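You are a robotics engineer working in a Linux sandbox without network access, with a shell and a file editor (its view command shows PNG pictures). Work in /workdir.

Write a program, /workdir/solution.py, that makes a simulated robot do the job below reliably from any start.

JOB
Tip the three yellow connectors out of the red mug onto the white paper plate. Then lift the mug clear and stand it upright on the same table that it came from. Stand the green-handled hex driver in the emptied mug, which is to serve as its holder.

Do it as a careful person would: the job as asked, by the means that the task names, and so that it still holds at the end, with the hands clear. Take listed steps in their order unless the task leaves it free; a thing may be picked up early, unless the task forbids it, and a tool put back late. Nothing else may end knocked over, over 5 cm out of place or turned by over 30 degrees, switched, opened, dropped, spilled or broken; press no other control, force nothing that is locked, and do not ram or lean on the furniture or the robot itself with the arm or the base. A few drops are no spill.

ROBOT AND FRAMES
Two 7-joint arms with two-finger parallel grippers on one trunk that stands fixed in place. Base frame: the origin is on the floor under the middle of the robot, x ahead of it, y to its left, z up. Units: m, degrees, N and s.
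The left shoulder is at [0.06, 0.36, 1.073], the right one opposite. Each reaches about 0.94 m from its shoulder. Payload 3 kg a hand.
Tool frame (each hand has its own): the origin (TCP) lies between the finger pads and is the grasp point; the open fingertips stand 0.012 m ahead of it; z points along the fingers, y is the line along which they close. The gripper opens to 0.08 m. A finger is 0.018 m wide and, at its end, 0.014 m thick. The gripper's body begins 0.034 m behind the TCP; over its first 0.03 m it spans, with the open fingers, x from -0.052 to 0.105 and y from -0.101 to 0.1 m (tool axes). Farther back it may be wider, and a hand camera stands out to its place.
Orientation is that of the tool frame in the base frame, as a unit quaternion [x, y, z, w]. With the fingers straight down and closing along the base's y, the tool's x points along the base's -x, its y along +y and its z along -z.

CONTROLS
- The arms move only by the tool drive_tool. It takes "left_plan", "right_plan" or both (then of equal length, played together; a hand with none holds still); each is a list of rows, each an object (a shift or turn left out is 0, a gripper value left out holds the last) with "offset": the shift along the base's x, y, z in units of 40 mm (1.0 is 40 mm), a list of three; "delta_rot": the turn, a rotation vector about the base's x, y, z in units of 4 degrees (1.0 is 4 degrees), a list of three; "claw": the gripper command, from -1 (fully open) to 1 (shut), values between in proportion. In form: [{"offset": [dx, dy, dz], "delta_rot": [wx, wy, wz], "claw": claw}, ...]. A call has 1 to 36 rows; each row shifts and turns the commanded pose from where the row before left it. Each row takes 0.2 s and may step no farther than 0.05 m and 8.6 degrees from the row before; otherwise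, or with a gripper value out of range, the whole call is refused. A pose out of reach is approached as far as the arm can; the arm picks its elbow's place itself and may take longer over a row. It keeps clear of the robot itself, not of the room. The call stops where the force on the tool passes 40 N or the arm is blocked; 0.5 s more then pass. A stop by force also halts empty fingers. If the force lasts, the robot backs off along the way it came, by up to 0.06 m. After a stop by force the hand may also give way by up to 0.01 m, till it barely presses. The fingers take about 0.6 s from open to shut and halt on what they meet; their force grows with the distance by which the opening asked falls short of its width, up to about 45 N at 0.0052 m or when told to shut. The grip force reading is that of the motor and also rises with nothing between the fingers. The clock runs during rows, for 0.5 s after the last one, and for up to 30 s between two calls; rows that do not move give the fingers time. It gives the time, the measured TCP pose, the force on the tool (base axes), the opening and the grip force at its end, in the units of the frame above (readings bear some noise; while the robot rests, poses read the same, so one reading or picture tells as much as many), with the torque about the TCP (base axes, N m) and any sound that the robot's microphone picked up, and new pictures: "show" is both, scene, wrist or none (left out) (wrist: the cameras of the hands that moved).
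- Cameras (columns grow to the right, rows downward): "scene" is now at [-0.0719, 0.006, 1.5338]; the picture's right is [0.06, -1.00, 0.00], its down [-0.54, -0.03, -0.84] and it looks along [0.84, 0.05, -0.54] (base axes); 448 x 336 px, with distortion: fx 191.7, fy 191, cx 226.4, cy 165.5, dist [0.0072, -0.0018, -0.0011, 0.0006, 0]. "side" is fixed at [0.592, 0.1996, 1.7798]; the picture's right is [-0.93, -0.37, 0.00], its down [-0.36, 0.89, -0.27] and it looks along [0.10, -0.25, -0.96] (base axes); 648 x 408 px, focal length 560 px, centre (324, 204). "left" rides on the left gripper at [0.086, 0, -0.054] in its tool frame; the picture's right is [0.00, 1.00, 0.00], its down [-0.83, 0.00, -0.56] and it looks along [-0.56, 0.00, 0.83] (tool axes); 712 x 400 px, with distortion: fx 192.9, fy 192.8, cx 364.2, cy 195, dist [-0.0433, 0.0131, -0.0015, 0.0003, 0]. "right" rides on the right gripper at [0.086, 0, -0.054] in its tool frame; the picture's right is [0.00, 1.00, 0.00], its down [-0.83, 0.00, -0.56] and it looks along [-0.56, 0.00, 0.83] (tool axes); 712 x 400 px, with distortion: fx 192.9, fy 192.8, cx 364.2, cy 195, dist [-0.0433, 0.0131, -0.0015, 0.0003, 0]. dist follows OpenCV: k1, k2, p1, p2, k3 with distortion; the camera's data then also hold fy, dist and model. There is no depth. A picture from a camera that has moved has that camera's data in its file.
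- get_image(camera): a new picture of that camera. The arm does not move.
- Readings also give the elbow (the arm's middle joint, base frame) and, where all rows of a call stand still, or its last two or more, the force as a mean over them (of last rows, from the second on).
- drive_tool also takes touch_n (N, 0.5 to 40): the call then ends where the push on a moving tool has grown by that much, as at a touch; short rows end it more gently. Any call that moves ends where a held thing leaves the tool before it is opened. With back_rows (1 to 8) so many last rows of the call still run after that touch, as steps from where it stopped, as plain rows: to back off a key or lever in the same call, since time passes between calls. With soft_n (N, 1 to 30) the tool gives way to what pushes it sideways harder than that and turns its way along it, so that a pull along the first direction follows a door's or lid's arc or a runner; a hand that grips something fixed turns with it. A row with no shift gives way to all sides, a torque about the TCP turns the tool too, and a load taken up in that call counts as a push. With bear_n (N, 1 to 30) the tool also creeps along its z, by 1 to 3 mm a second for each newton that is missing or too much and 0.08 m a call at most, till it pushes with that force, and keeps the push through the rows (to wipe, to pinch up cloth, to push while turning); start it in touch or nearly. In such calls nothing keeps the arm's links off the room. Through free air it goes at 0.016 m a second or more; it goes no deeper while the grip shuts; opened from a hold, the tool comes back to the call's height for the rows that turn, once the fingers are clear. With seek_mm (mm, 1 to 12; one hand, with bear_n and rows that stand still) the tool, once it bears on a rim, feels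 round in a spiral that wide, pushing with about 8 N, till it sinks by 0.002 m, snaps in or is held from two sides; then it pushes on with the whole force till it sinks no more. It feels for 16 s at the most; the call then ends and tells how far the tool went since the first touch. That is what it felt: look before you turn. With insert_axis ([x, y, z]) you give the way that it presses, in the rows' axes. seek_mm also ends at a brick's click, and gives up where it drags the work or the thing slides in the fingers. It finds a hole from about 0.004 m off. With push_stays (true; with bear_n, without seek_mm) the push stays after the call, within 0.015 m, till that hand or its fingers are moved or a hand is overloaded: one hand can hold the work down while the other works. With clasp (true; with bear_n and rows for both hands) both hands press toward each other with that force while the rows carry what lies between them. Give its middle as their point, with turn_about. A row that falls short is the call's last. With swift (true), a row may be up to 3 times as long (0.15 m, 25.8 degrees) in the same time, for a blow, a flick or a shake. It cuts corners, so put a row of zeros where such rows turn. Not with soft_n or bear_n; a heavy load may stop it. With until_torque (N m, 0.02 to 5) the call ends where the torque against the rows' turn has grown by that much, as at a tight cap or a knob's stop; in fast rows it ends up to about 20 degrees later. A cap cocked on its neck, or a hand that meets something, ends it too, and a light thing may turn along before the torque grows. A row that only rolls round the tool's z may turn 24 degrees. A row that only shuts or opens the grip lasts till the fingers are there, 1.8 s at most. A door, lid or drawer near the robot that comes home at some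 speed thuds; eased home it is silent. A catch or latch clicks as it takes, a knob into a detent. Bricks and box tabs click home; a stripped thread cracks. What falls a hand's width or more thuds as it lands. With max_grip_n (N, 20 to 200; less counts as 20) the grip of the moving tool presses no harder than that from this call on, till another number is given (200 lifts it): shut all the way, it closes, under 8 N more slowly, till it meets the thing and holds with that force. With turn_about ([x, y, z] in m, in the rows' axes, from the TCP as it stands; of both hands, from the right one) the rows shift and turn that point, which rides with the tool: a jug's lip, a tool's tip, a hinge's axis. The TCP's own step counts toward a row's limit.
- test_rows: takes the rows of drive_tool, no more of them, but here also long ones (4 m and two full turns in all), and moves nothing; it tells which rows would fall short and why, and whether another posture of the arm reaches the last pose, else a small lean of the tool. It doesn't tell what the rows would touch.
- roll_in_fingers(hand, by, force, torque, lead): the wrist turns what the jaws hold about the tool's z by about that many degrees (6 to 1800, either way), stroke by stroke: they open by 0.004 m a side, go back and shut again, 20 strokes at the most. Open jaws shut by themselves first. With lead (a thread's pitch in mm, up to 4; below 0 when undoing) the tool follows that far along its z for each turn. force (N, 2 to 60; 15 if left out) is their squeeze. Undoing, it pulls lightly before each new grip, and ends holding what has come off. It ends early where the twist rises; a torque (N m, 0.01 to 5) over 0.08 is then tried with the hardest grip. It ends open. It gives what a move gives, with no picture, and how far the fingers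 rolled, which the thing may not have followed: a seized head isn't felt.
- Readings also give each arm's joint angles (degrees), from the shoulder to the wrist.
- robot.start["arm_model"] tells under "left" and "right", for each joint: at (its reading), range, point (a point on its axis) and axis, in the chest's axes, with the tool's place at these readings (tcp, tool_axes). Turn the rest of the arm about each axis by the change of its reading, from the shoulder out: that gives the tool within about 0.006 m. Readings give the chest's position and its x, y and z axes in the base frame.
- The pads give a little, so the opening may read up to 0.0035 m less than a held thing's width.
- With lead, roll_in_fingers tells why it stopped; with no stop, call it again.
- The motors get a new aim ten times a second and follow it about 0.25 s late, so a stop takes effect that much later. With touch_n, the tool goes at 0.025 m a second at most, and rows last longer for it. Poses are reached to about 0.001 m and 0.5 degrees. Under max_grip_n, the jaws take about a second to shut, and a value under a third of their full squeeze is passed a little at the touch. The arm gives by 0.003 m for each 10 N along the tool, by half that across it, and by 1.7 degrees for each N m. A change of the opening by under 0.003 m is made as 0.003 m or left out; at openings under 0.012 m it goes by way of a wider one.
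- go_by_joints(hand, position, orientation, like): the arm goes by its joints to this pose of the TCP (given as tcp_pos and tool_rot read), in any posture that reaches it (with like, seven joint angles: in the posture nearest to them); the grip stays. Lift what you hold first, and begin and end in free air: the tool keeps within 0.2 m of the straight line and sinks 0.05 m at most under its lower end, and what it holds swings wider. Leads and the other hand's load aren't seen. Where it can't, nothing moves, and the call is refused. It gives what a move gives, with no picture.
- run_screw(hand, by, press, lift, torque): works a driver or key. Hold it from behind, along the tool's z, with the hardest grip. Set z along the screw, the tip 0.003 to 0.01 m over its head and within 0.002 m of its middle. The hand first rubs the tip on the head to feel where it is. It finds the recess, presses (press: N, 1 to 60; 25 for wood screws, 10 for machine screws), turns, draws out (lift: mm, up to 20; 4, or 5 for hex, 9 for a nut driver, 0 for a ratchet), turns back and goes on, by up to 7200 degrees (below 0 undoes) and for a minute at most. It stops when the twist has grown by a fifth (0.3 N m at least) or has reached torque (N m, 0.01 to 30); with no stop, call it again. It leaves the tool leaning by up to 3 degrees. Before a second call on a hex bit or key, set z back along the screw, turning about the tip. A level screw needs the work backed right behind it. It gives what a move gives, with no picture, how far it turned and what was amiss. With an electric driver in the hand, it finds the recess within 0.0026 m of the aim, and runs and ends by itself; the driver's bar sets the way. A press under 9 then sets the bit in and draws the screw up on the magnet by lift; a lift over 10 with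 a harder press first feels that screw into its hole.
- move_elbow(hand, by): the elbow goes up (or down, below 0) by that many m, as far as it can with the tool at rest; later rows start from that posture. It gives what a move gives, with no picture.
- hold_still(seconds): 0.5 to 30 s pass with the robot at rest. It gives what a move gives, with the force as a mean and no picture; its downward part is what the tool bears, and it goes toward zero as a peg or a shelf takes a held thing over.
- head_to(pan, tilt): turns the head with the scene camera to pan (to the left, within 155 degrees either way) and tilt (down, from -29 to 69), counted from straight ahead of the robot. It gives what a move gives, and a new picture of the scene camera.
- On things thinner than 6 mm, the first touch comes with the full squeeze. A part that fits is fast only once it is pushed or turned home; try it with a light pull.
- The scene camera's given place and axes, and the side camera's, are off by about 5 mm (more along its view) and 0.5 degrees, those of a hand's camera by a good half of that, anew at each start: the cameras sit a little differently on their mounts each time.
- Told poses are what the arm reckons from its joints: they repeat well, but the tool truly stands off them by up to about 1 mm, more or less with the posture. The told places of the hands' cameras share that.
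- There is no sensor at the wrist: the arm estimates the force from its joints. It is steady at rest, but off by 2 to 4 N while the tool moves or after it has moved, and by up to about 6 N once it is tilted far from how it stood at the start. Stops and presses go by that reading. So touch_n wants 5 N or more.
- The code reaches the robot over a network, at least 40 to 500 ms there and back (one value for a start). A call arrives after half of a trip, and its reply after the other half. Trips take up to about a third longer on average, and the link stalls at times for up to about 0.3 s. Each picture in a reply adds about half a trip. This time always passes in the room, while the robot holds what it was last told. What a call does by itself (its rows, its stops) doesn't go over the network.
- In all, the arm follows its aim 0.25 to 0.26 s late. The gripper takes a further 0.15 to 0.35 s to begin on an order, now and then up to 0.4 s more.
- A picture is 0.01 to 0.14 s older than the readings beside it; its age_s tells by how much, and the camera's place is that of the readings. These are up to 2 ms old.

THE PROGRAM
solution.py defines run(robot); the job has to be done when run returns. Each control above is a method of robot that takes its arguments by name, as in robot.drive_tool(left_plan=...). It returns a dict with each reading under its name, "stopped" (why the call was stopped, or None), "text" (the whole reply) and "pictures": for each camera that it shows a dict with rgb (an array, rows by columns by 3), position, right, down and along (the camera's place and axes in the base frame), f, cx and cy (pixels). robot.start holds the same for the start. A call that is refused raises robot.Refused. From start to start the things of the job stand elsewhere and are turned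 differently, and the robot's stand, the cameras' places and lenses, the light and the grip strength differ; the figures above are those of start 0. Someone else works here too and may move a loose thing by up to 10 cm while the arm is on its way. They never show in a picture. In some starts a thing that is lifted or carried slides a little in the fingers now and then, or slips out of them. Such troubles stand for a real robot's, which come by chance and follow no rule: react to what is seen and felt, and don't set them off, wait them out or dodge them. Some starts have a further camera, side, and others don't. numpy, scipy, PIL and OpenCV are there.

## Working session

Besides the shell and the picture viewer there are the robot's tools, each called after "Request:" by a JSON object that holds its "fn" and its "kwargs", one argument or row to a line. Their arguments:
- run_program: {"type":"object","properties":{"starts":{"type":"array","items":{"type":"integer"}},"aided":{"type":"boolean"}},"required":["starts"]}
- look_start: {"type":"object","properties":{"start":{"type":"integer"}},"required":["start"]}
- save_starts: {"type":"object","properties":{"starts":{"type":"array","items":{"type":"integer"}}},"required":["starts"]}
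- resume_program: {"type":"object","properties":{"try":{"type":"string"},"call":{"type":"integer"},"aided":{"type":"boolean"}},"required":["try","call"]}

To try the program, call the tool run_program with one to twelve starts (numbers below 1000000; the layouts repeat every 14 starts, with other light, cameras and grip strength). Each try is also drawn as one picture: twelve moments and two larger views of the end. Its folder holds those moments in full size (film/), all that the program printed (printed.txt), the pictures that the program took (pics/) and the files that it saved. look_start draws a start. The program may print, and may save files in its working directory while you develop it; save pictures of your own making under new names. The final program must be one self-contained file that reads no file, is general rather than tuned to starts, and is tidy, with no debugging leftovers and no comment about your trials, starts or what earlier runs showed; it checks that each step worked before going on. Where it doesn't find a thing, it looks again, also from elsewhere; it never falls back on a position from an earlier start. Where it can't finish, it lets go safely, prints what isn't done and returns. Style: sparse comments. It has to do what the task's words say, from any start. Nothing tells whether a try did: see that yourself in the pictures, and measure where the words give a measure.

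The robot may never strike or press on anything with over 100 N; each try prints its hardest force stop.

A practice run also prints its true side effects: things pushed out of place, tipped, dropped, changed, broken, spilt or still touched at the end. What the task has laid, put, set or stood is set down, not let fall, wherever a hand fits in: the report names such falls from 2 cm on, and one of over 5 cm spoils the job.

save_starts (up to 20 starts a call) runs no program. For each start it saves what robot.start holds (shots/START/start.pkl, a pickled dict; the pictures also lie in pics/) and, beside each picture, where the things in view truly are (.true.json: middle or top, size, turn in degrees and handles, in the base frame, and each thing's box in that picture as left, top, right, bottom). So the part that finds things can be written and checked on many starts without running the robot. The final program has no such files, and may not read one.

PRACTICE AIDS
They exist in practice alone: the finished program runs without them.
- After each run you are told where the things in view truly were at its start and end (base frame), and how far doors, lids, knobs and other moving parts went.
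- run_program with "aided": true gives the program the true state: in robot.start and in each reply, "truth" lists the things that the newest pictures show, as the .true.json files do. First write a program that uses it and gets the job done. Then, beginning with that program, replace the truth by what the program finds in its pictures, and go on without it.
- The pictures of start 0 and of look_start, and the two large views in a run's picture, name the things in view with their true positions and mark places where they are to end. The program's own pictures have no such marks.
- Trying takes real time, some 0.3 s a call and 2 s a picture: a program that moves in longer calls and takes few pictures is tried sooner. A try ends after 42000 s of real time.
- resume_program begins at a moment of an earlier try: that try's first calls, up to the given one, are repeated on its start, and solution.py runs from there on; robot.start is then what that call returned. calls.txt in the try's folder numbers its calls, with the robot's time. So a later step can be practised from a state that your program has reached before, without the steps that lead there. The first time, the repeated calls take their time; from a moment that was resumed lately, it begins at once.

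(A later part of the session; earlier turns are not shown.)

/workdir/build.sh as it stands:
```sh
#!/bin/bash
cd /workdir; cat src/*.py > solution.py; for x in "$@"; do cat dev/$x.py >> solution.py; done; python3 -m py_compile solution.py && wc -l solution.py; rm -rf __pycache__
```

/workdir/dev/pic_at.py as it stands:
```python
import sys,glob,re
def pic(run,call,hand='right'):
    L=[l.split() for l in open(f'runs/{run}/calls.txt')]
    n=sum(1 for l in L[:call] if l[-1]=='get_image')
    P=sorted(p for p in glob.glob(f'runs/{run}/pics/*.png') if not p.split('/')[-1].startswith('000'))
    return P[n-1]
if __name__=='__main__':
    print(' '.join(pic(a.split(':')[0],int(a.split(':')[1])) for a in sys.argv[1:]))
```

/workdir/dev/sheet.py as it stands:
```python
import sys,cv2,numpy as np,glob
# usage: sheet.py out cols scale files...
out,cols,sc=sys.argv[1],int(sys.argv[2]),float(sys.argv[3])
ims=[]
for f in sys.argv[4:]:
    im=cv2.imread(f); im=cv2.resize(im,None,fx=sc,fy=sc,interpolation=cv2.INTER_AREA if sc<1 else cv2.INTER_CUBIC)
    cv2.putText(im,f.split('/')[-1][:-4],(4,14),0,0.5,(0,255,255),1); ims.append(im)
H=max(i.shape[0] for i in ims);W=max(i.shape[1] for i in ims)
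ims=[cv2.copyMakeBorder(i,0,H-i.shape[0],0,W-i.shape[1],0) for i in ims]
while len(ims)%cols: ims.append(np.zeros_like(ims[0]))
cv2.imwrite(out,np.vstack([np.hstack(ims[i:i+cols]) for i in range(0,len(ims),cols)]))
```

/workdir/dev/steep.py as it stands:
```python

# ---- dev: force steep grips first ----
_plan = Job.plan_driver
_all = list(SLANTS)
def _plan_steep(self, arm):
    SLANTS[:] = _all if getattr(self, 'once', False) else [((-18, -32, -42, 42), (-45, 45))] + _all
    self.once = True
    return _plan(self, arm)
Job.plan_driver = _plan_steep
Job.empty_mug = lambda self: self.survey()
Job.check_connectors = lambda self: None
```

Request:
{"fn": "run_program", "kwargs": {
  "starts": [12,11,2,10],
  "aided": true
}}

```text
start 12: the program ran to its end; ended at 57 s after 40 calls; force stops 0; side effects: none; picture: runs/060_start12/film.png
truly, at the start (base frame, m): mug middle [0.642, -0.03, 0.787], turned 180.0 degrees; paper plate middle [0.7, -0.296, 0.749], turned -90.0 degrees; power connector middle [0.646, -0.038, 0.751], turned 0.0 degrees; power connector middle [0.674, -0.038, 0.751], turned 0.0 degrees; power connector middle [0.66, -0.015, 0.751], turned 0.0 degrees; second window-side table top top [0.925, 0.313, 0.74], turned -88.0 degrees; hex driver middle [0.837, 0.125, 0.748], turned 43.0 degrees; tool pouch middle [0.887, -0.077, 0.791], turned 90.0 degrees
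truly, at the end (base frame, m): mug middle [0.642, -0.03, 0.787], turned 180.0 degrees; paper plate middle [0.7, -0.296, 0.749], turned -90.0 degrees; power connector middle [0.646, -0.038, 0.751], turned 0.0 degrees; power connector middle [0.674, -0.038, 0.751], turned 0.0 degrees; power connector middle [0.66, -0.021, 0.751], turned 1.0 degrees; second window-side table top top [0.925, 0.313, 0.74], turned -88.0 degrees; hex driver middle [0.66, -0.045, 0.82], turned 90.0 degrees; tool pouch middle [0.887, -0.077, 0.791], turned 90.0 degrees

start 11: the program ran to its end; ended at 70 s after 41 calls; force stops 0; side effects: none; picture: runs/060_start11/film.png
truly, at the start (base frame, m): mug middle [0.642, 0.02, 0.787], turned 180.0 degrees; paper plate middle [0.727, -0.301, 0.749], turned -72.0 degrees; power connector middle [0.646, 0.012, 0.751], turned 0.0 degrees; power connector middle [0.674, 0.012, 0.751], turned 0.0 degrees; power connector middle [0.66, 0.035, 0.751], turned 0.0 degrees; second window-side table top top [0.925, 0.363, 0.74], turned -88.0 degrees; hex driver middle [0.831, 0.28, 0.748], turned -100.0 degrees; slim can middle [0.782, 0.516, 0.807], turned 55.0 degrees
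truly, at the end (base frame, m): mug middle [0.643, 0.021, 0.787], turned -177.0 degrees; paper plate middle [0.727, -0.301, 0.749], turned -72.0 degrees; power connector middle [0.647, 0.013, 0.751], turned 3.0 degrees; power connector middle [0.675, 0.015, 0.751], turned 2.0 degrees; power connector middle [0.662, 0.031, 0.751], turned 7.0 degrees; second window-side table top top [0.925, 0.363, 0.74], turned -88.0 degrees; hex driver middle [0.662, 0.007, 0.82], turned 89.0 degrees; tool pouch middle [0.887, -0.027, 0.791], turned 90.0 degrees

start 2: the program ran to its end; ended at 103 s after 63 calls; force stops 0; side effects: none; picture: runs/060_start2/film.png
truly, at the start (base frame, m): mug middle [0.642, 0.02, 0.787], turned 180.0 degrees; paper plate middle [0.676, -0.209, 0.749], turned 0.0 degrees; power connector middle [0.646, 0.012, 0.751], turned 0.0 degrees; power connector middle [0.674, 0.012, 0.751], turned 0.0 degrees; power connector middle [0.66, 0.035, 0.751], turned 0.0 degrees; second window-side table top top [0.925, 0.363, 0.74], turned -88.0 degrees; hex driver middle [0.818, 0.191, 0.748], turned 125.0 degrees
truly, at the end (base frame, m): mug middle [0.642, 0.02, 0.787], turned 180.0 degrees; paper plate middle [0.676, -0.209, 0.749], turned 0.0 degrees; power connector middle [0.645, 0.003, 0.751], turned -39.0 degrees; power connector middle [0.675, 0.01, 0.751], turned 4.0 degrees; power connector middle [0.662, 0.028, 0.751], turned 1.0 degrees; second window-side table top top [0.925, 0.363, 0.74], turned -88.0 degrees; hex driver middle [0.66, 0.005, 0.82], turned 89.0 degrees; tool pouch middle [0.887, -0.027, 0.791], turned 90.0 degrees

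start 10: the program ran to its end; ended at 153 s after 85 calls; force stops 0; side effects: none; picture: runs/060_start10/film.png
truly, at the start (base frame, m): mug middle [0.692, 0.07, 0.787], turned 180.0 degrees; paper plate middle [0.748, -0.133, 0.749], turned 3.0 degrees; power connector middle [0.696, 0.062, 0.751], turned 0.0 degrees; power connector middle [0.71, 0.085, 0.751], turned 0.0 degrees; second window-side table top top [0.975, 0.413, 0.74], turned -88.0 degrees; hex driver middle [0.84, 0.206, 0.748], turned 13.0 degrees
truly, at the end (base frame, m): mug middle [0.692, 0.07, 0.787], turned -180.0 degrees; paper plate middle [0.748, -0.133, 0.749], turned 3.0 degrees; power connector middle [0.696, 0.062, 0.751], turned 0.0 degrees; power connector middle [0.724, 0.062, 0.751], turned 0.0 degrees; power connector middle [0.71, 0.081, 0.751], turned -1.0 degrees; second window-side table top top [0.975, 0.413, 0.74], turned -88.0 degrees; hex driver middle [0.711, 0.055, 0.82], turned 88.0 degrees; tool pouch middle [0.937, 0.023, 0.791], turned 90.0 degrees
Setback: the driver is not where it was
```

```bash
cd /workdir && for s in 12 11 2 10; do echo == $s; grep -E "plan_driver|take_driver|lay_driver|route|SETBACK|measure_held|let_go|SOUND" runs/060_start$s/log.txt | cut -c1-220; done
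```

```text
== 12
10s c11 plan_driver p [-11, 3, 10] z [-0.14 -0.3  -0.94] x [-0.7  -0.65  0.31] yaw -90 room 0.034 spare 32 
33s c25 take_driver w 0.0163 [807, 103, 778] yaw 87 tilt 7 | err [0, -8, -5] true yaw 88.0 tilt 9 
37s c27 measure_held_driver tip in tool [-133, 0, -29] [659, -52, 994] yaw 89 tilt 72 | err [0, 1, -1] true yaw 89.0 tilt 71 
38s c29 measure_held_driver tip in tool [-133, 0, -29] [659, -56, 969] yaw 91 tilt 78 | err [0, 1, -1] true yaw 91.0 tilt 77 
42s c31 measure_held_driver tip in tool [-133, 0, -26] [660, -55, 905] yaw 90 tilt 75 | err [0, 0, -1] true yaw 90.0 tilt 73 
49s c35 let_go z 0.8796 [('mug', [0.642, -0.03, 0.787], 0), ('hex driver', [0.66, -0.045, 0.82], 57)] 
== 11
13s c11 plan_driver p [-11, -3, 10] z [-0.14  0.3  -0.94] x [-0.7   0.65  0.31] yaw -90 room 0.032 spare 40 
38s c25 take_driver w 0.0161 [833, 317, 777] yaw -143 tilt 7 | err [0, 0, -6] true yaw -144.0 tilt 8 
47s c28 measure_held_driver tip in tool [-124, 0, -33] [662, -5, 999] yaw 90 tilt 69 | err [0, 2, -2] true yaw 90.0 tilt 71 
49s c30 measure_held_driver tip in tool [-125, 0, -28] [661, -6, 967] yaw 91 tilt 80 | err [1, -1, -2] true yaw 91.0 tilt 79 
53s c32 measure_held_driver tip in tool [-125, 0, -27] [662, -4, 904] yaw 90 tilt 74 | err [1, 0, -2] true yaw 90.0 tilt 72 
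61s c36 let_go z 0.8786 [('mug', [0.643, 0.021, 0.787], 0), ('hex driver', [0.662, 0.007, 0.82], 57)] 
== 2
12s c11 plan_driver p [11, -1, 6] z [-0.22  0.22 -0.95] x [-0.67  0.67  0.31] yaw None room 0.036 spare 10 
35s c24 take_driver w 0.0163 [830, 167, 778] yaw 80 tilt -0 | err [1, 9, 0] true yaw 81.0 tilt 0 
46s c28 let_go z 0.7550 [('mug', [0.642, 0.02, 0.787], 0), ('hex driver', [0.817, 0.218, 0.748], 0)] 
46s c28 lay_driver done 
53s c34 plan_driver p [-12, 0, 4] z [ 0.  0. -1.] x [-1.  0.  0.] yaw -90 room 0.051 spare 34 (1.3)
77s c48 take_driver w 0.0163 [805, 190, 778] yaw 65 tilt 0 | err [2, 2, 0] true yaw 66.0 tilt 0 
81s c50 measure_held_driver tip in tool [-132, 0, 5] [661, -8, 1002] yaw 91 tilt 78 | err [0, -1, -3] true yaw 93.0 tilt 78 
83s c52 measure_held_driver tip in tool [-131, 0, 5] [660, -6, 967] yaw 90 tilt 78 | err [1, -1, -2] true yaw 92.0 tilt 78 
86s c54 measure_held_driver tip in tool [-131, 0, 5] [659, -5, 904] yaw 90 tilt 73 | err [0, -1, -2] true yaw 91.0 tilt 73 
94s c58 let_go z 0.8740 [('mug', [0.642, 0.02, 0.787], 0), ('hex driver', [0.66, 0.005, 0.82], 57)] 
== 10
15s c11 plan_driver p [-11, 3, 10] z [-0.14 -0.3  -0.94] x [-0.7  -0.65  0.31] yaw -90 room 0.022 spare 35 
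33s c20 take_driver SETBACK the driver is not where it was
33s c20 stand_driver SETBACK the driver is not where it was
54s c33 plan_driver p [13, 1, 7] z [-0.41 -0.15 -0.9 ] x [-0.84 -0.31  0.44] yaw None room 0.030 spare 36 (1.0)
78s c46 take_driver w 0.0166 [716, 181, 776] yaw 33 tilt 0 | err [2, 1, -3] true yaw 33.0 tilt 0 
88s c50 let_go z 0.7544 [('mug', [0.692, 0.07, 0.787], 0), ('hex driver', [0.744, 0.31, 0.748], 0)] 
88s c50 lay_driver done 
97s c56 plan_driver p [-12, 0, 4] z [ 0.  0. -1.] x [-1.  0.  0.] yaw -90 room 0.060 spare 54 (1.4)
123s c70 take_driver w 0.0163 [714, 304, 776] yaw 12 tilt -0 | err [3, 1, -2] true yaw 12.0 tilt 0 
128s c72 measure_held_driver tip in tool [-130, 0, 3] [711, 49, 1001] yaw 91 tilt 78 | err [0, 1, -2] true yaw 91.0 tilt 78 
130s c74 measure_held_driver tip in tool [-130, 0, 4] [713, 43, 964] yaw 91 tilt 78 | err [0, 0, -2] true yaw 91.0 tilt 78 
134s c76 measure_held_driver tip in tool [-129, 0, 8] [713, 45, 903] yaw 89 tilt 75 | err [0, -2, -1] true yaw 89.0 tilt 73 
144s c80 let_go z 0.8625 [('mug', [0.692, 0.07, 0.787], 0), ('hex driver', [0.711, 0.055, 0.82], 57)] 
```

```bash
cd /workdir && sed -i 's/\[((-18, -32, -42, 42), (-45, 45))\]/[((-42, 42), (-45, 45))]/' dev/steep.py && ./build.sh steep probe
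```

```text
1521 solution.py
```

Request:
{"fn": "run_program", "kwargs": {
  "starts": [12,11,10,9,13],
  "aided": true
}}

```text
start 12: the program ran to its end; ended at 95 s after 63 calls; force stops 0; side effects: none; picture: runs/061_start12/film.png
truly, at the start (base frame, m): mug middle [0.642, -0.03, 0.787], turned 180.0 degrees; paper plate middle [0.7, -0.296, 0.749], turned -90.0 degrees; power connector middle [0.646, -0.038, 0.751], turned 0.0 degrees; power connector middle [0.674, -0.038, 0.751], turned 0.0 degrees; power connector middle [0.66, -0.015, 0.751], turned 0.0 degrees; second window-side table top top [0.925, 0.313, 0.74], turned -88.0 degrees; hex driver middle [0.837, 0.125, 0.748], turned 43.0 degrees; tool pouch middle [0.887, -0.077, 0.791], turned 90.0 degrees
truly, at the end (base frame, m): mug middle [0.642, -0.03, 0.787], turned 180.0 degrees; paper plate middle [0.7, -0.296, 0.749], turned -90.0 degrees; power connector middle [0.645, -0.041, 0.751], turned -7.0 degrees; power connector middle [0.674, -0.039, 0.751], turned 1.0 degrees; power connector middle [0.66, -0.022, 0.751], turned -1.0 degrees; second window-side table top top [0.925, 0.313, 0.74], turned -88.0 degrees; hex driver middle [0.66, -0.045, 0.82], turned 91.0 degrees; tool pouch middle [0.887, -0.077, 0.791], turned 90.0 degrees

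start 11: the program ran to its end; ended at 103 s after 60 calls; force stops 0; side effects: none; picture: runs/061_start11/film.png
truly, at the start (base frame, m): mug middle [0.642, 0.02, 0.787], turned 180.0 degrees; paper plate middle [0.727, -0.301, 0.749], turned -72.0 degrees; power connector middle [0.646, 0.012, 0.751], turned 0.0 degrees; power connector middle [0.674, 0.012, 0.751], turned 0.0 degrees; power connector middle [0.66, 0.035, 0.751], turned 0.0 degrees; second window-side table top top [0.925, 0.363, 0.74], turned -88.0 degrees; hex driver middle [0.831, 0.28, 0.748], turned -100.0 degrees; slim can middle [0.782, 0.516, 0.807], turned 55.0 degrees
truly, at the end (base frame, m): mug middle [0.642, 0.02, 0.787], turned 180.0 degrees; paper plate middle [0.727, -0.301, 0.749], turned -72.0 degrees; power connector middle [0.646, 0.012, 0.751], turned 0.0 degrees; power connector middle [0.674, 0.012, 0.751], turned 0.0 degrees; power connector middle [0.66, 0.035, 0.751], turned 0.0 degrees; second window-side table top top [0.925, 0.363, 0.74], turned -88.0 degrees; hex driver middle [0.659, 0.005, 0.82], turned 88.0 degrees; tool pouch middle [0.887, -0.027, 0.791], turned 90.0 degrees
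Setback: the driver is not where it was

start 10: the program ran to its end; ended at 73 s after 40 calls; force stops 0; side effects: none; picture: runs/061_start10/film.png
truly, at the start (base frame, m): mug middle [0.692, 0.07, 0.787], turned 180.0 degrees; paper plate middle [0.748, -0.133, 0.749], turned 3.0 degrees; power connector middle [0.696, 0.062, 0.751], turned 0.0 degrees; power connector middle [0.71, 0.085, 0.751], turned 0.0 degrees; second window-side table top top [0.975, 0.413, 0.74], turned -88.0 degrees; hex driver middle [0.84, 0.206, 0.748], turned 13.0 degrees
truly, at the end (base frame, m): mug middle [0.692, 0.07, 0.787], turned -180.0 degrees; paper plate middle [0.748, -0.133, 0.749], turned 3.0 degrees; power connector middle [0.696, 0.062, 0.751], turned -1.0 degrees; power connector middle [0.724, 0.062, 0.751], turned 2.0 degrees; power connector middle [0.71, 0.079, 0.751], turned 0.0 degrees; second window-side table top top [0.975, 0.413, 0.74], turned -88.0 degrees; hex driver middle [0.711, 0.055, 0.82], turned 88.0 degrees; tool pouch middle [0.937, 0.023, 0.791], turned 90.0 degrees

start 9: the program ran to its end; ended at 92 s after 60 calls; force stops 0; side effects: none; picture: runs/061_start9/film.png
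truly, at the start (base frame, m): mug middle [0.642, 0.07, 0.787], turned 180.0 degrees; paper plate middle [0.662, -0.206, 0.749], turned 4.0 degrees; power connector middle [0.646, 0.062, 0.751], turned 0.0 degrees; power connector middle [0.674, 0.062, 0.751], turned 0.0 degrees; power connector middle [0.66, 0.085, 0.751], turned 0.0 degrees; second window-side table top top [0.925, 0.413, 0.74], turned -88.0 degrees; hex driver middle [0.79, 0.397, 0.748], turned 42.0 degrees
truly, at the end (base frame, m): mug middle [0.642, 0.07, 0.787], turned 180.0 degrees; paper plate middle [0.662, -0.206, 0.749], turned 4.0 degrees; power connector middle [0.646, 0.062, 0.751], turned 0.0 degrees; power connector middle [0.674, 0.062, 0.751], turned 0.0 degrees; power connector middle [0.66, 0.085, 0.751], turned 0.0 degrees; second window-side table top top [0.925, 0.413, 0.74], turned -88.0 degrees; hex driver middle [0.66, 0.055, 0.82], turned 91.0 degrees; tool pouch middle [0.887, 0.023, 0.791], turned 90.0 degrees
Setback: the driver is not where it was

start 13: the program ran to its end; ended at 54 s after 40 calls; force stops 0; side effects: none; picture: runs/061_start13/film.png
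truly, at the start (base frame, m): mug middle [0.642, 0.02, 0.787], turned 180.0 degrees; paper plate middle [0.678, -0.297, 0.749], turned 165.0 degrees; power connector middle [0.646, 0.012, 0.751], turned 0.0 degrees; power connector middle [0.674, 0.012, 0.751], turned 0.0 degrees; power connector middle [0.66, 0.035, 0.751], turned 0.0 degrees; second window-side table top top [0.925, 0.363, 0.74], turned -88.0 degrees; hex driver middle [0.742, 0.219, 0.748], turned 40.0 degrees
truly, at the end (base frame, m): mug middle [0.642, 0.02, 0.787], turned 180.0 degrees; paper plate middle [0.678, -0.297, 0.749], turned 165.0 degrees; power connector middle [0.644, 0.004, 0.751], turned -22.0 degrees; power connector middle [0.676, 0.004, 0.751], turned 17.0 degrees; power connector middle [0.66, 0.028, 0.751], turned -2.0 degrees; second window-side table top top [0.925, 0.363, 0.74], turned -88.0 degrees; hex driver middle [0.66, 0.005, 0.82], turned 92.0 degrees; tool pouch middle [0.887, -0.027, 0.791], turned 90.0 degrees
```

```bash
cd /workdir && for s in 12 11 10 9 13; do echo == $s; grep -E "plan_driver|take_driver|lay_driver|route|SETBACK|measure_held|let_go|SOUND|lies_at|spot_driver" runs/061_start$s/log.txt | cut -c1-200; done; python dev/sheet.py view/s.png 2 1.0 $(python dev/pic_at.py 061_start12:16 061_start12:18 061_start12:22 061_start11:16 061_start11:18 061_start9:16)
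```

```text
== 12
0s c2 spot_driver [810, 101, 750] yaw 43 tilt -0 | err [-3, -1, 2] true yaw 43.0 tilt 0 
0s c4 spot_driver [810, 101, 750] yaw 43 tilt -0 | err [-3, -1, 2] true yaw 43.0 tilt 0 
10s c10 spot_driver [810, 104, 750] yaw 43 tilt -0 | err [-3, 2, 2] true yaw 43.0 tilt 0 
10s c11 plan_driver p [-8, 4, 7] z [-0.47 -0.47 -0.74] x [-0.53 -0.53  0.67] yaw None room 0.043 spare 28 
21s c17 driver_lies_at True 
23s c19 driver_lies_at True 
24s c21 driver_lies_at True 
30s c24 take_driver w 0.0169 [806, 103, 781] yaw 89 tilt 0 | err [0, -1, 2] true yaw 89.0 tilt 0 
40s c28 let_go z 0.7547 [('mug', [0.642, -0.03, 0.787], 0), ('hex driver', [0.794, 0.166, 0.748], 0)] 
40s c28 lay_driver done 
48s c33 spot_driver [783, 137, 750] yaw 74 tilt -0 | err [-2, 3, 2] true yaw 74.0 tilt 0 
48s c34 plan_driver p [-12, 0, 4] z [ 0.  0. -1.] x [-1.  0.  0.] yaw -90 room 0.047 spare 27 (1.2)
62s c41 driver_lies_at True 
65s c43 driver_lies_at True 
66s c45 driver_lies_at True 
72s c48 take_driver w 0.0163 [787, 135, 779] yaw 74 tilt 0 | err [1, 1, 1] true yaw 74.0 tilt 0 
76s c50 measure_held_driver tip in tool [-133, 0, 14] [659, -57, 1003] yaw 90 tilt 82 | err [-1, -3, -2] true yaw 91.0 tilt 79 
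77s c52 measure_held_driver tip in tool [-134, 0, 11] [659, -55, 969] yaw 89 tilt 77 | err [0, 0, -2] true yaw 89.0 tilt 75 
80s c54 measure_held_driver tip in tool [-132, 0, 3] [659, -53, 908] yaw 91 tilt 70 | err [0, 2, 0] true yaw 91.0 tilt 71 
87s c58 let_go z 0.8766 [('mug', [0.642, -0.03, 0.787], 0), ('hex driver', [0.66, -0.045, 0.82], 57)] 
== 11
0s c2 spot_driver [838, 311, 748] yaw -99 tilt -0 | err [2, -2, 0] true yaw -100.0 tilt 0 
0s c4 spot_driver [838, 311, 748] yaw -99 tilt -0 | err [2, -2, 0] true yaw -100.0 tilt 0 
13s c10 spot_driver [836, 311, 748] yaw -99 tilt -0 | err [0, -2, 0] true yaw -100.0 tilt 0 
13s c11 plan_driver p [-16, -4, 7] z [ 0.47  0.47 -0.74] x [0.53 0.53 0.67] yaw -90 room 0.052 spare 38 
29s c18 driver_lies_at False 
29s c18 take_driver SETBACK the driver is not where it was
29s c18 stand_driver SETBACK the driver is not where it was
41s c25 spot_driver [894, 266, 748] yaw -97 tilt -0 | err [2, -1, 0] true yaw -97.0 tilt 0 
50s c30 spot_driver [892, 265, 748] yaw -96 tilt -0 | err [0, -2, 0] true yaw -97.0 tilt 0 
50s c31 plan_driver p [-32, -4, 11] z [ 0.46  0.28 -0.84] x [0.82 0.23 0.53] yaw -90 room 0.015 spare 6 
65s c38 driver_lies_at True 
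68s c40 driver_lies_at True 
70s c42 driver_lies_at True 
76s c45 take_driver w 0.0163 [901, 267, 778] yaw -77 tilt -2 | err [0, -1, 1] true yaw -76.0 tilt 9 
83s c47 measure_held_driver tip in tool [125, 0, 86] [661, -9, 1000] yaw 91 tilt 78 | err [0, 0, -3] true yaw 94.0 tilt 80 
84s c49 measure_held_driver tip in tool [123, 0, 88] [662, -6, 967] yaw 89 tilt 79 | err [1, 0, -2] true yaw 91.0 tilt 80 
88s c51 measure_held_driver tip in tool [121, 0, 89] [660, -4, 904] yaw 90 tilt 74 | err [0, -1, -1] true yaw 91.0 tilt 74 
97s c55 let_go z 0.8939 [('mug', [0.642, 0.02, 0.787], 0), ('hex driver', [0.659, 0.005, 0.82], 57)] 
== 10
0s c2 spot_driver [805, 199, 746] yaw 12 tilt -0 | err [-2, 0, -2] true yaw 13.0 tilt 0 
0s c4 spot_driver [806, 200, 746] yaw 13 tilt -0 | err [-2, 1, -2] true yaw 13.0 tilt 0 
14s c10 spot_driver [810, 198, 746] yaw 13 tilt -0 | err [2, 0, -2] true yaw 13.0 tilt 0 
14s c11 plan_driver p [-18, 8, 11] z [ 0.41 -0.54 -0.74] x [ 0.58 -0.47  0.66] yaw -90 room 0.017 spare 42 
32s c18 driver_lies_at True 
34s c20 driver_lies_at True 
37s c22 driver_lies_at True 
43s c25 take_driver w 0.0163 [805, 192, 777] yaw -31 tilt -7 | err [-6, 6, 2] true yaw -33.0 tilt 8 
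51s c27 measure_held_driver tip in tool [101, 0, 108] [710, 47, 991] yaw 95 tilt 85 | err [-1, -1, -2] true yaw 86.0 tilt 85 
53s c29 measure_held_driver tip in tool [100, 0, 108] [713, 44, 966] yaw 89 tilt 78 | err [-1, -2, -2] true yaw 85.0 tilt 78 
57s c31 measure_held_driver tip in tool [99, 0, 108] [711, 45, 903] yaw 90 tilt 73 | err [-1, -2, -1] true yaw 88.0 tilt 73 
67s c35 let_go z 0.8817 [('mug', [0.692, 0.07, 0.787], 0), ('hex driver', [0.711, 0.055, 0.82], 57)] 
== 9
0s c2 spot_driver [763, 374, 748] yaw 43 tilt -0 | err [-3, -1, 0] true yaw 42.0 tilt 0 
0s c4 spot_driver [762, 374, 748] yaw 42 tilt -0 | err [-3, -1, 0] true yaw 42.0 tilt 0 
11s c10 spot_driver [764, 375, 748] yaw 41 tilt -0 | err [-1, 0, 0] true yaw 42.0 tilt 0 
11s c11 plan_driver p [-16, 4, 7] z [ 0.47 -0.47 -0.74] x [ 0.53 -0.53  0.67] yaw -90 room 0.060 spare 9 
26s c18 driver_lies_at False 
26s c18 take_driver SETBACK the driver is not where it was
26s c18 stand_driver SETBACK the driver is not where it was
39s c25 spot_driver [746, 286, 748] yaw 40 tilt -0 | err [-2, 0, 0] true yaw 40.0 tilt 0 
46s c30 spot_driver [748, 285, 748] yaw 40 tilt -0 | err [-1, 0, 0] true yaw 40.0 tilt 0 
46s c31 plan_driver p [-12, 0, 4] z [ 0.  0. -1.] x [-1.  0.  0.] yaw -90 room 0.060 spare 49 (1.5)
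59s c38 driver_lies_at True 
61s c40 driver_lies_at True 
63s c42 driver_lies_at True 
68s c45 take_driver w 0.0163 [748, 286, 778] yaw 40 tilt -0 | err [1, 1, 0] true yaw 40.0 tilt 0 
72s c47 measure_held_driver tip in tool [-134, 0, 3] [659, 46, 1001] yaw 91 tilt 78 | err [0, 2, -3] true yaw 90.0 tilt 78 
73s c49 measure_held_driver tip in tool [-133, 0, 3] [660, 46, 967] yaw 91 tilt 78 | err [-1, 2, -3] true yaw 90.0 tilt 78 
77s c51 measure_held_driver tip in tool [-132, 0, 6] [659, 47, 905] yaw 89 tilt 74 | err [0, 0, -3] true yaw 89.0 tilt 73 
84s c55 let_go z 0.8735 [('mug', [0.642, 0.07, 0.787], 0), ('hex driver', [0.66, 0.055, 0.82], 57)] 
== 13
0s c2 spot_driver [714, 196, 751] yaw 40 tilt -0 | err [-2, -1, 3] true yaw 40.0 tilt 0 
0s c4 spot_driver [715, 196, 751] yaw 40 tilt -0 | err [-2, -1, 3] true yaw 40.0 tilt 0 
10s c10 spot_driver [715, 200, 751] yaw 41 tilt -0 | err [-2, 3, 3] true yaw 40.0 tilt 0 
10s c11 plan_driver p [-16, 4, 7] z [ 0.47 -0.47 -0.74] x [ 0.53 -0.53  0.67] yaw -90 room 0.031 spare 20 
22s c18 driver_lies_at True 
25s c20 driver_lies_at True 
26s c22 driver_lies_at True 
32s c25 take_driver w 0.017 [719, 189, 780] yaw -5 tilt 0 | err [-1, 1, 2] true yaw -5.0 tilt 0 
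37s c27 measure_held_driver tip in tool [96, 0, 99] [660, -8, 1001] yaw 90 tilt 78 | err [-1, -1, -3] true yaw 89.0 tilt 78 
39s c29 measure_held_driver tip in tool [98, 0, 97] [657, -5, 969] yaw 90 tilt 77 | err [-1, 0, -2] true yaw 89.0 tilt 78 
42s c31 measure_held_driver tip in tool [97, 0, 97] [657, -3, 907] yaw 91 tilt 73 | err [0, 1, -2] true yaw 90.0 tilt 73 
49s c35 let_go z 0.8807 [('mug', [0.642, 0.02, 0.787], 0), ('hex driver', [0.66, 0.005, 0.82], 57)] 
```

View /workdir/view/s.png

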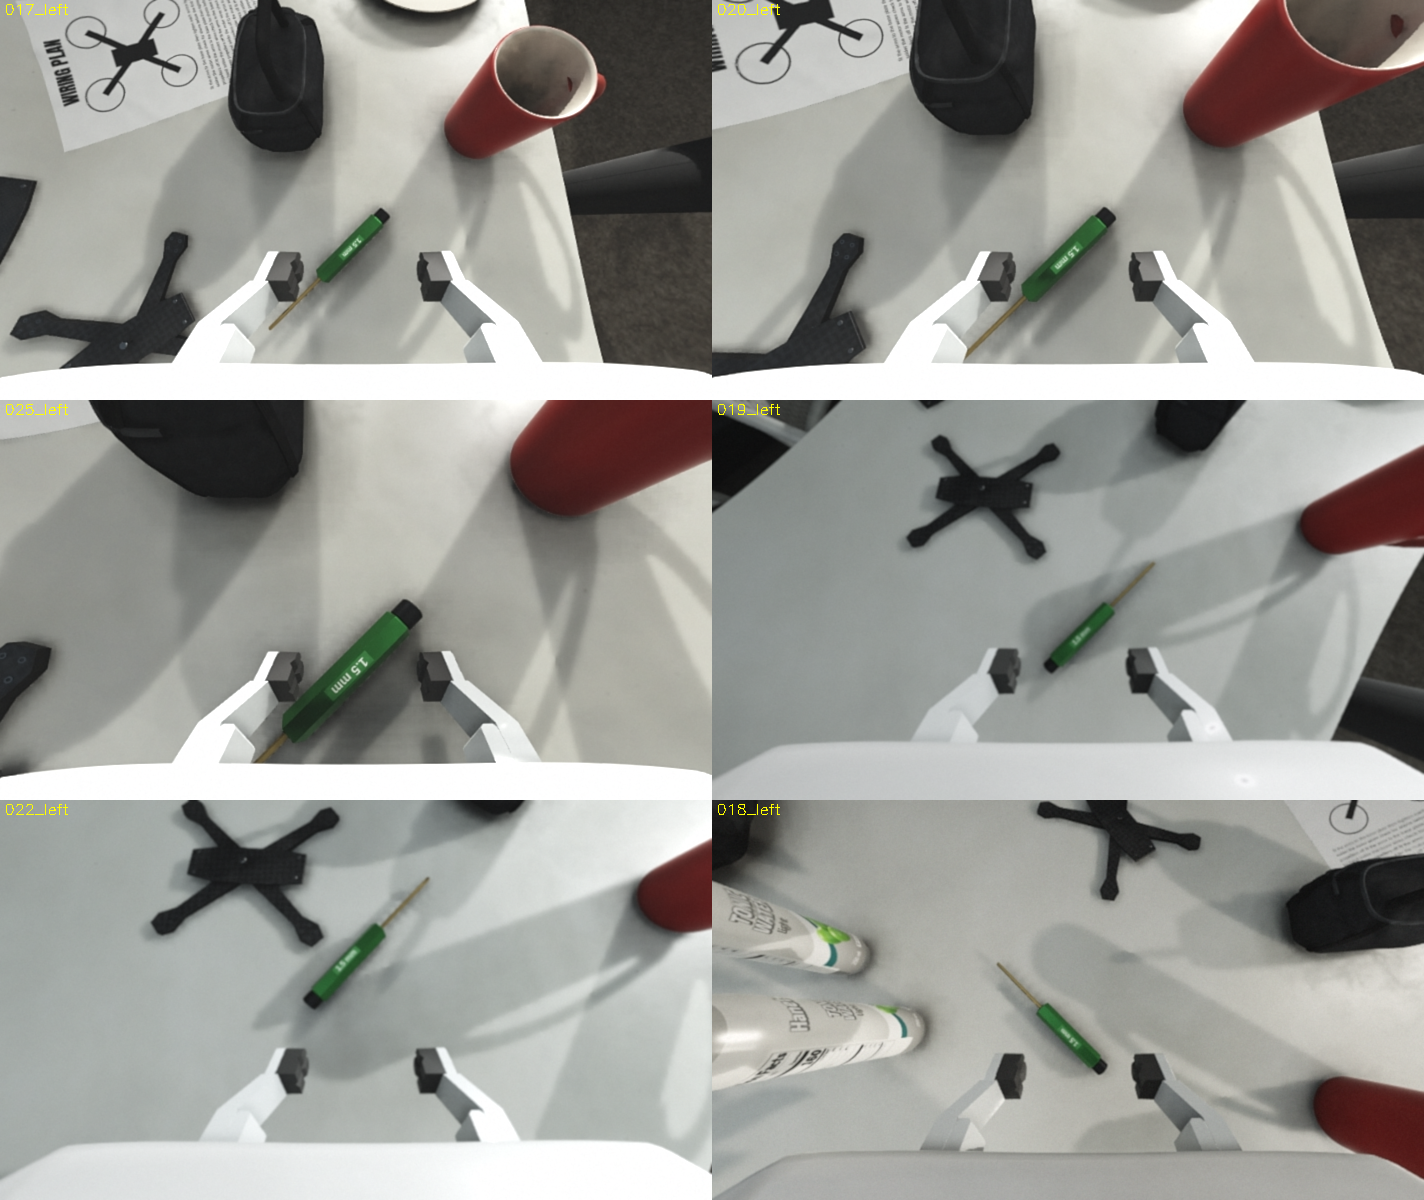

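```bash
cd /workdir && ./build.sh && awk 'length>120' solution.py; md5sum solution.py; rm -rf dev/src_v11; cp -r src dev/src_v11; cp solution.py dev/solution_v11.py; diff dev/solution_v10.py solution.py
```

```text
1421 solution.py
e4ae3e855148f82d635ebdc33dead1fb  solution.py
25a26,29
> # How far the hand leans along the driver and is skewed across it: as a rule, and as a last resort.
> SLANTS = [((0, 10, -10, -18, -26, 20, 32), (0, -10, 10, -20, 20)),
>           ((0, -18, 20, -32, 32, -42, 42), (0, -20, 20, -32, 32, -45, 45))]
> 
757c761
< def driver_grips():
---
> def driver_grips(leans, skews):
761c765
<             (0, 180), (0, 10, -10, -18, -26, 20, 32), (-0.012, -0.026, 0.01, 0.03), (0, -7, 7), (0, -10, 10, -20, 20)):
---
>             (0, 180), leans, (-0.012, -0.026, 0.01, 0.03), (0, -7, 7), skews):
1226,1234c1230,1243
<             cramping = np.interp(self.clutter.room((self.driver @ grip).place(HAND)), (0, 0.012, 0.035), (14, 3.5, 0))
<             return plainness + cramping + 2 * self.failures_at(self.driver @ grip)
< 
<         grips = [grip for _, grip in sorted(driver_grips(), key=cost) if self.grip_room(arm, self.driver, grip)]
<         direct = (grip for grip in grips[:60]
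<                   if self.grip_room(arm, self.driver, grip) > 0.013 and self.plan_insertion(arm, grip) is not None)
<         for grip in itertools.chain(direct, grips):
<             if arm.can_follow(arm.route(self.driver @ grip + HOVER * Z, self.table + TALLEST) + [self.driver @ grip]):
<                 return grip, self.plan_insertion(arm, grip)
---
>             pose = self.driver @ grip
>             cramping = np.interp(self.clutter.room(pose.place(HAND)), (0, 0.012, 0.035), (14, 3.5, 0))
>             tip_swings_free = self.clutter.margin((pose @ pinched(grip.inverse())).place(DRIVER_POINTS)) > 0.008
>             return plainness + cramping + 2 * self.failures_at(pose) - 4 * tip_swings_free
> 
>         for slants in SLANTS:
>             options = sorted(driver_grips(*slants), key=cost)
>             grips = [grip for _, grip in options if self.grip_room(arm, self.driver, grip)]
>             direct = (grip for grip in grips[:60]
>                       if self.grip_room(arm, self.driver, grip) > 0.013 and self.plan_insertion(arm, grip) is not None)
>             for grip in itertools.chain(direct, grips):
>                 goal = self.driver @ grip
>                 if arm.can_follow(arm.route(goal + HOVER * Z, self.table + TALLEST) + [goal]):
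>                     return grip, self.plan_insertion(arm, grip)
1239c1248
<         arm.grip(AJAR)
---
>         arm.grip(AJAR + (OPEN - AJAR) * grip.R[0, 1] ** 2)
1275c1284
<         plain, grip = min(driver_grips(), key=lambda option: option[0])[1], arm.held.inverse()
---
>         plain, grip = min(driver_grips([0], [0]), key=lambda option: option[0])[1], arm.held.inverse()
```

Request:
{"fn": "run_program", "kwargs": {
  "starts": [260,261,262,263,264,265,266,267,268,269,270,271]
}}

```text
start 260: the program ran to its end; ended at 185 s after 121 calls; force stops 0; side effects: none; picture: runs/062_start260/film.png
truly, at the start (base frame, m): mug middle [0.642, 0.02, 0.787], turned 180.0 degrees; paper plate middle [0.674, -0.313, 0.749], turned 176.0 degrees; power connector middle [0.646, 0.012, 0.751], turned 0.0 degrees; power connector middle [0.674, 0.012, 0.751], turned 0.0 degrees; power connector middle [0.66, 0.035, 0.751], turned 0.0 degrees; second window-side table top top [0.925, 0.363, 0.74], turned -88.0 degrees; hex driver middle [0.751, 0.114, 0.748], turned -91.0 degrees; tool pouch middle [0.887, -0.027, 0.791], turned 90.0 degrees
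truly, at the end (base frame, m): mug middle [0.631, 0.011, 0.787], turned 179.0 degrees; paper plate middle [0.674, -0.313, 0.749], turned 176.0 degrees; power connector middle [0.693, -0.324, 0.749], turned 64.0 degrees; power connector middle [0.692, -0.301, 0.753], turned 77.0 degrees; power connector middle [0.662, -0.342, 0.753], turned -68.0 degrees; second window-side table top top [0.925, 0.363, 0.74], turned -88.0 degrees; hex driver middle [0.648, -0.005, 0.82], turned 92.0 degrees; tool pouch middle [0.887, -0.027, 0.791], turned 90.0 degrees
Setback: it slipped out of the fingers

start 261: the program ran to its end; ended at 186 s after 115 calls; force stops 0; side effects: none; picture: runs/062_start261/film.png
truly, at the start (base frame, m): mug middle [0.642, 0.07, 0.787], turned 180.0 degrees; paper plate middle [0.662, -0.206, 0.749], turned 4.0 degrees; power connector middle [0.646, 0.062, 0.751], turned 0.0 degrees; power connector middle [0.674, 0.062, 0.751], turned 0.0 degrees; second window-side table top top [0.925, 0.413, 0.74], turned -88.0 degrees; hex driver middle [0.79, 0.397, 0.748], turned 42.0 degrees; slim can middle [0.782, 0.566, 0.807], turned 55.0 degrees
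truly, at the end (base frame, m): mug middle [0.64, 0.069, 0.787], turned 180.0 degrees; paper plate middle [0.662, -0.206, 0.749], turned 3.0 degrees; power connector middle [0.67, -0.217, 0.749], turned -156.0 degrees; power connector middle [0.685, -0.214, 0.753], turned -66.0 degrees; power connector middle [0.649, -0.194, 0.749], turned 50.0 degrees; second window-side table top top [0.925, 0.413, 0.74], turned -88.0 degrees; hex driver middle [0.657, 0.054, 0.82], turned 91.0 degrees; tool pouch middle [0.887, 0.023, 0.791], turned 90.0 degrees
Setback: the driver is not where it was

start 262: the program ran to its end; ended at 296 s after 139 calls; force stops 0; side effects: none; picture: runs/062_start262/film.png
truly, at the start (base frame, m): mug middle [0.692, 0.07, 0.787], turned 180.0 degrees; paper plate middle [0.748, -0.133, 0.749], turned 3.0 degrees; power connector middle [0.696, 0.062, 0.751], turned 0.0 degrees; power connector middle [0.724, 0.062, 0.751], turned 0.0 degrees; power connector middle [0.71, 0.085, 0.751], turned 0.0 degrees; second window-side table top top [0.975, 0.413, 0.74], turned -88.0 degrees; hex driver middle [0.84, 0.206, 0.748], turned 13.0 degrees
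truly, at the end (base frame, m): mug middle [0.692, 0.068, 0.787], turned -180.0 degrees; paper plate middle [0.748, -0.133, 0.749], turned 3.0 degrees; power connector middle [0.726, -0.151, 0.749], turned 46.0 degrees; power connector middle [0.758, -0.157, 0.753], turned -107.0 degrees; power connector middle [0.737, -0.127, 0.749], turned 29.0 degrees; second window-side table top top [0.975, 0.413, 0.74], turned -88.0 degrees; hex driver middle [0.71, 0.053, 0.82], turned 89.0 degrees; tool pouch middle [0.937, 0.023, 0.791], turned 90.0 degrees
Setback: the right arm fell short:

start 263: the program ran to its end; ended at 1609 s after 699 calls; force stops 0; side effects: none; picture: runs/062_start263/film.png
truly, at the start (base frame, m): mug middle [0.642, 0.02, 0.787], turned 180.0 degrees; paper plate middle [0.727, -0.301, 0.749], turned -72.0 degrees; power connector middle [0.646, 0.012, 0.751], turned 0.0 degrees; power connector middle [0.674, 0.012, 0.751], turned 0.0 degrees; power connector middle [0.66, 0.035, 0.751], turned 0.0 degrees; second window-side table top top [0.925, 0.363, 0.74], turned -88.0 degrees; hex driver middle [0.831, 0.28, 0.748], turned -100.0 degrees; slim can middle [0.782, 0.516, 0.807], turned 55.0 degrees
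truly, at the end (base frame, m): mug middle [0.648, -0.028, 0.787], turned 179.0 degrees; paper plate middle [0.727, -0.301, 0.749], turned -72.0 degrees; power connector middle [0.771, -0.323, 0.749], turned 56.0 degrees; power connector middle [0.732, -0.348, 0.749], turned -55.0 degrees; power connector middle [0.719, -0.281, 0.749], turned 12.0 degrees; second window-side table top top [0.925, 0.363, 0.74], turned -88.0 degrees; hex driver middle [0.749, 0.152, 0.748], turned -28.0 degrees; slim can middle [0.782, 0.516, 0.807], turned 55.0 degrees
Setback: it slipped out of the fingers
Setback: the driver is not where it was
Setback: it slipped out of the fingers
Setback: the driver does not come to lie within an easy grip
Setback: the left arm fell short: 
Setback: the hand met something above the driver
Setback: the driver does not come to lie within an easy grip
Setback: it slipped out of the fingers
Setback: it slipped out of the fingers
Setback: the left arm fell short: 
Setback: the left arm fell short: 
Setback: the left arm fell short: 
Setback: the left arm fell short: 
Setback: the left arm fell short: 
Setback: the hand met something above the driver
Setback: it slipped out of the fingers
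Not done: standing the driver in the mug.

start 264: the program ran to its end; ended at 141 s after 93 calls; force stops 0; side effects: none; picture: runs/062_start264/film.png
truly, at the start (base frame, m): mug middle [0.642, -0.03, 0.787], turned 180.0 degrees; paper plate middle [0.7, -0.296, 0.749], turned -90.0 degrees; power connector middle [0.646, -0.038, 0.751], turned 0.0 degrees; power connector middle [0.674, -0.038, 0.751], turned 0.0 degrees; power connector middle [0.66, -0.015, 0.751], turned 0.0 degrees; second window-side table top top [0.925, 0.313, 0.74], turned -88.0 degrees; hex driver middle [0.837, 0.125, 0.748], turned 43.0 degrees
truly, at the end (base frame, m): mug middle [0.643, -0.03, 0.787], turned -179.0 degrees; paper plate middle [0.7, -0.296, 0.749], turned -90.0 degrees; power connector middle [0.727, -0.302, 0.749], turned 44.0 degrees; power connector middle [0.713, -0.296, 0.753], turned 41.0 degrees; power connector middle [0.667, -0.3, 0.749], turned 13.0 degrees; second window-side table top top [0.925, 0.313, 0.74], turned -88.0 degrees; hex driver middle [0.661, -0.045, 0.82], turned 90.0 degrees; tool pouch middle [0.887, -0.077, 0.791], turned 90.0 degrees

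start 265: the program ran to its end; ended at 135 s after 93 calls; force stops 0; side effects: none; picture: runs/062_start265/film.png
truly, at the start (base frame, m): mug middle [0.642, 0.02, 0.787], turned 180.0 degrees; paper plate middle [0.678, -0.297, 0.749], turned 165.0 degrees; power connector middle [0.646, 0.012, 0.751], turned 0.0 degrees; power connector middle [0.674, 0.012, 0.751], turned 0.0 degrees; power connector middle [0.66, 0.035, 0.751], turned 0.0 degrees; second window-side table top top [0.925, 0.363, 0.74], turned -88.0 degrees; hex driver middle [0.742, 0.219, 0.748], turned 40.0 degrees
truly, at the end (base frame, m): mug middle [0.643, 0.022, 0.787], turned 179.0 degrees; paper plate middle [0.678, -0.297, 0.749], turned 165.0 degrees; power connector middle [0.677, -0.311, 0.749], turned 53.0 degrees; power connector middle [0.693, -0.303, 0.753], turned 48.0 degrees; power connector middle [0.658, -0.261, 0.749], turned 161.0 degrees; second window-side table top top [0.925, 0.363, 0.74], turned -88.0 degrees; hex driver middle [0.661, 0.007, 0.82], turned 90.0 degrees; tool pouch middle [0.887, -0.027, 0.791], turned 90.0 degrees

start 266: the program ran to its end; ended at 187 s after 118 calls; force stops 0; side effects: none; picture: runs/062_start266/film.png
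truly, at the start (base frame, m): mug middle [0.692, 0.07, 0.787], turned 180.0 degrees; paper plate middle [0.712, -0.14, 0.749], turned -76.0 degrees; power connector middle [0.696, 0.062, 0.751], turned 0.0 degrees; power connector middle [0.724, 0.062, 0.751], turned 0.0 degrees; power connector middle [0.71, 0.085, 0.751], turned 0.0 degrees; second window-side table top top [0.975, 0.413, 0.74], turned -88.0 degrees; hex driver middle [0.811, 0.21, 0.748], turned -59.0 degrees
truly, at the end (base frame, m): mug middle [0.693, 0.07, 0.787], turned -178.0 degrees; paper plate middle [0.712, -0.14, 0.749], turned -76.0 degrees; power connector middle [0.705, -0.127, 0.749], turned 17.0 degrees; power connector middle [0.739, -0.134, 0.753], turned -26.0 degrees; power connector middle [0.661, -0.144, 0.749], turned 76.0 degrees; second window-side table top top [0.975, 0.413, 0.74], turned -88.0 degrees; hex driver middle [0.711, 0.055, 0.82], turned 90.0 degrees; tool pouch middle [0.937, 0.023, 0.791], turned 90.0 degrees
Setback: the hand met something above the driver

start 267: the program ran to its end; ended at 145 s after 94 calls; force stops 0; side effects: none; picture: runs/062_start267/film.png
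truly, at the start (base frame, m): mug middle [0.642, -0.03, 0.787], turned 180.0 degrees; paper plate middle [0.735, -0.366, 0.749], turned 95.0 degrees; power connector middle [0.646, -0.038, 0.751], turned 0.0 degrees; power connector middle [0.674, -0.038, 0.751], turned 0.0 degrees; power connector middle [0.66, -0.015, 0.751], turned 0.0 degrees; second window-side table top top [0.925, 0.313, 0.74], turned -88.0 degrees; hex driver middle [0.762, 0.095, 0.748], turned 143.0 degrees; tool pouch middle [0.887, -0.077, 0.791], turned 90.0 degrees
truly, at the end (base frame, m): mug middle [0.642, -0.028, 0.787], turned -178.0 degrees; paper plate middle [0.735, -0.366, 0.749], turned 95.0 degrees; power connector middle [0.759, -0.383, 0.749], turned 126.0 degrees; power connector middle [0.734, -0.37, 0.749], turned 80.0 degrees; power connector middle [0.717, -0.358, 0.749], turned 132.0 degrees; second window-side table top top [0.925, 0.313, 0.74], turned -88.0 degrees; hex driver middle [0.66, -0.043, 0.82], turned 93.0 degrees; tool pouch middle [0.887, -0.077, 0.791], turned 90.0 degrees

start 268: the program ran to its end; ended at 152 s after 94 calls; force stops 0; side effects: none; picture: runs/062_start268/film.png
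truly, at the start (base frame, m): mug middle [0.642, 0.02, 0.787], turned 180.0 degrees; paper plate middle [0.676, -0.209, 0.749], turned 0.0 degrees; power connector middle [0.646, 0.012, 0.751], turned 0.0 degrees; power connector middle [0.674, 0.012, 0.751], turned 0.0 degrees; power connector middle [0.66, 0.035, 0.751], turned 0.0 degrees; second window-side table top top [0.925, 0.363, 0.74], turned -88.0 degrees; hex driver middle [0.818, 0.191, 0.748], turned 125.0 degrees
truly, at the end (base frame, m): mug middle [0.644, 0.023, 0.787], turned -180.0 degrees; paper plate middle [0.676, -0.209, 0.749], turned 0.0 degrees; power connector middle [0.699, -0.233, 0.753], turned -19.0 degrees; power connector middle [0.686, -0.202, 0.753], turned 33.0 degrees; power connector middle [0.669, -0.201, 0.749], turned -26.0 degrees; second window-side table top top [0.925, 0.363, 0.74], turned -88.0 degrees; hex driver middle [0.662, 0.007, 0.82], turned 90.0 degrees; tool pouch middle [0.887, -0.027, 0.791], turned 90.0 degrees

start 269: the program ran to its end; ended at 145 s after 95 calls; force stops 0; side effects: none; picture: runs/062_start269/film.png
truly, at the start (base frame, m): mug middle [0.642, 0.07, 0.787], turned 180.0 degrees; paper plate middle [0.664, -0.185, 0.749], turned 85.0 degrees; power connector middle [0.646, 0.062, 0.751], turned 0.0 degrees; power connector middle [0.674, 0.062, 0.751], turned 0.0 degrees; second window-side table top top [0.925, 0.413, 0.74], turned -88.0 degrees; hex driver middle [0.813, 0.389, 0.748], turned 129.0 degrees
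truly, at the end (base frame, m): mug middle [0.641, 0.068, 0.787], turned -179.0 degrees; paper plate middle [0.664, -0.185, 0.749], turned 85.0 degrees; power connector middle [0.675, -0.158, 0.753], turned -7.0 degrees; power connector middle [0.696, -0.214, 0.753], turned 128.0 degrees; power connector middle [0.661, -0.188, 0.753], turned -143.0 degrees; second window-side table top top [0.925, 0.413, 0.74], turned -88.0 degrees; hex driver middle [0.659, 0.053, 0.82], turned 89.0 degrees; tool pouch middle [0.887, 0.023, 0.791], turned 90.0 degrees

start 270: the program ran to its end; ended at 142 s after 93 calls; force stops 0; side effects: none; picture: runs/062_start270/film.png
truly, at the start (base frame, m): mug middle [0.642, 0.02, 0.787], turned 180.0 degrees; paper plate middle [0.669, -0.264, 0.749], turned 69.0 degrees; power connector middle [0.646, 0.012, 0.751], turned 0.0 degrees; power connector middle [0.674, 0.012, 0.751], turned 0.0 degrees; power connector middle [0.66, 0.035, 0.751], turned 0.0 degrees; second window-side table top top [0.925, 0.363, 0.74], turned -88.0 degrees; hex driver middle [0.659, 0.316, 0.748], turned -4.0 degrees
truly, at the end (base frame, m): mug middle [0.641, 0.02, 0.787], turned -177.0 degrees; paper plate middle [0.669, -0.264, 0.749], turned 69.0 degrees; power connector middle [0.658, -0.26, 0.753], turned -26.0 degrees; power connector middle [0.669, -0.284, 0.749], turned -56.0 degrees; power connector middle [0.686, -0.251, 0.749], turned -70.0 degrees; second window-side table top top [0.925, 0.363, 0.74], turned -88.0 degrees; hex driver middle [0.66, 0.005, 0.82], turned 91.0 degrees; tool pouch middle [0.887, -0.027, 0.791], turned 90.0 degrees

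start 271: the program ran to its end; ended at 349 s after 216 calls; force stops 0; side effects: none; picture: runs/062_start271/film.png
truly, at the start (base frame, m): mug middle [0.642, -0.03, 0.787], turned 180.0 degrees; paper plate middle [0.669, -0.229, 0.749], turned 95.0 degrees; power connector middle [0.646, -0.038, 0.751], turned 0.0 degrees; power connector middle [0.674, -0.038, 0.751], turned 0.0 degrees; power connector middle [0.66, -0.015, 0.751], turned 0.0 degrees; second window-side table top top [0.925, 0.313, 0.74], turned -88.0 degrees; hex driver middle [0.621, 0.374, 0.748], turned -4.0 degrees
truly, at the end (base frame, m): mug middle [0.643, -0.03, 0.787], turned -180.0 degrees; paper plate middle [0.671, -0.228, 0.749], turned 108.0 degrees; power connector middle [0.686, -0.266, 0.749], turned 79.0 degrees; power connector middle [0.675, -0.223, 0.749], turned 145.0 degrees; power connector middle [0.697, -0.207, 0.753], turned 165.0 degrees; second window-side table top top [0.925, 0.313, 0.74], turned -88.0 degrees; hex driver middle [0.66, -0.045, 0.82], turned 90.0 degrees; tool pouch middle [0.887, -0.077, 0.791], turned 90.0 degrees
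Setback: it slipped out of the fingers
Setback: it slipped out of the fingers
```

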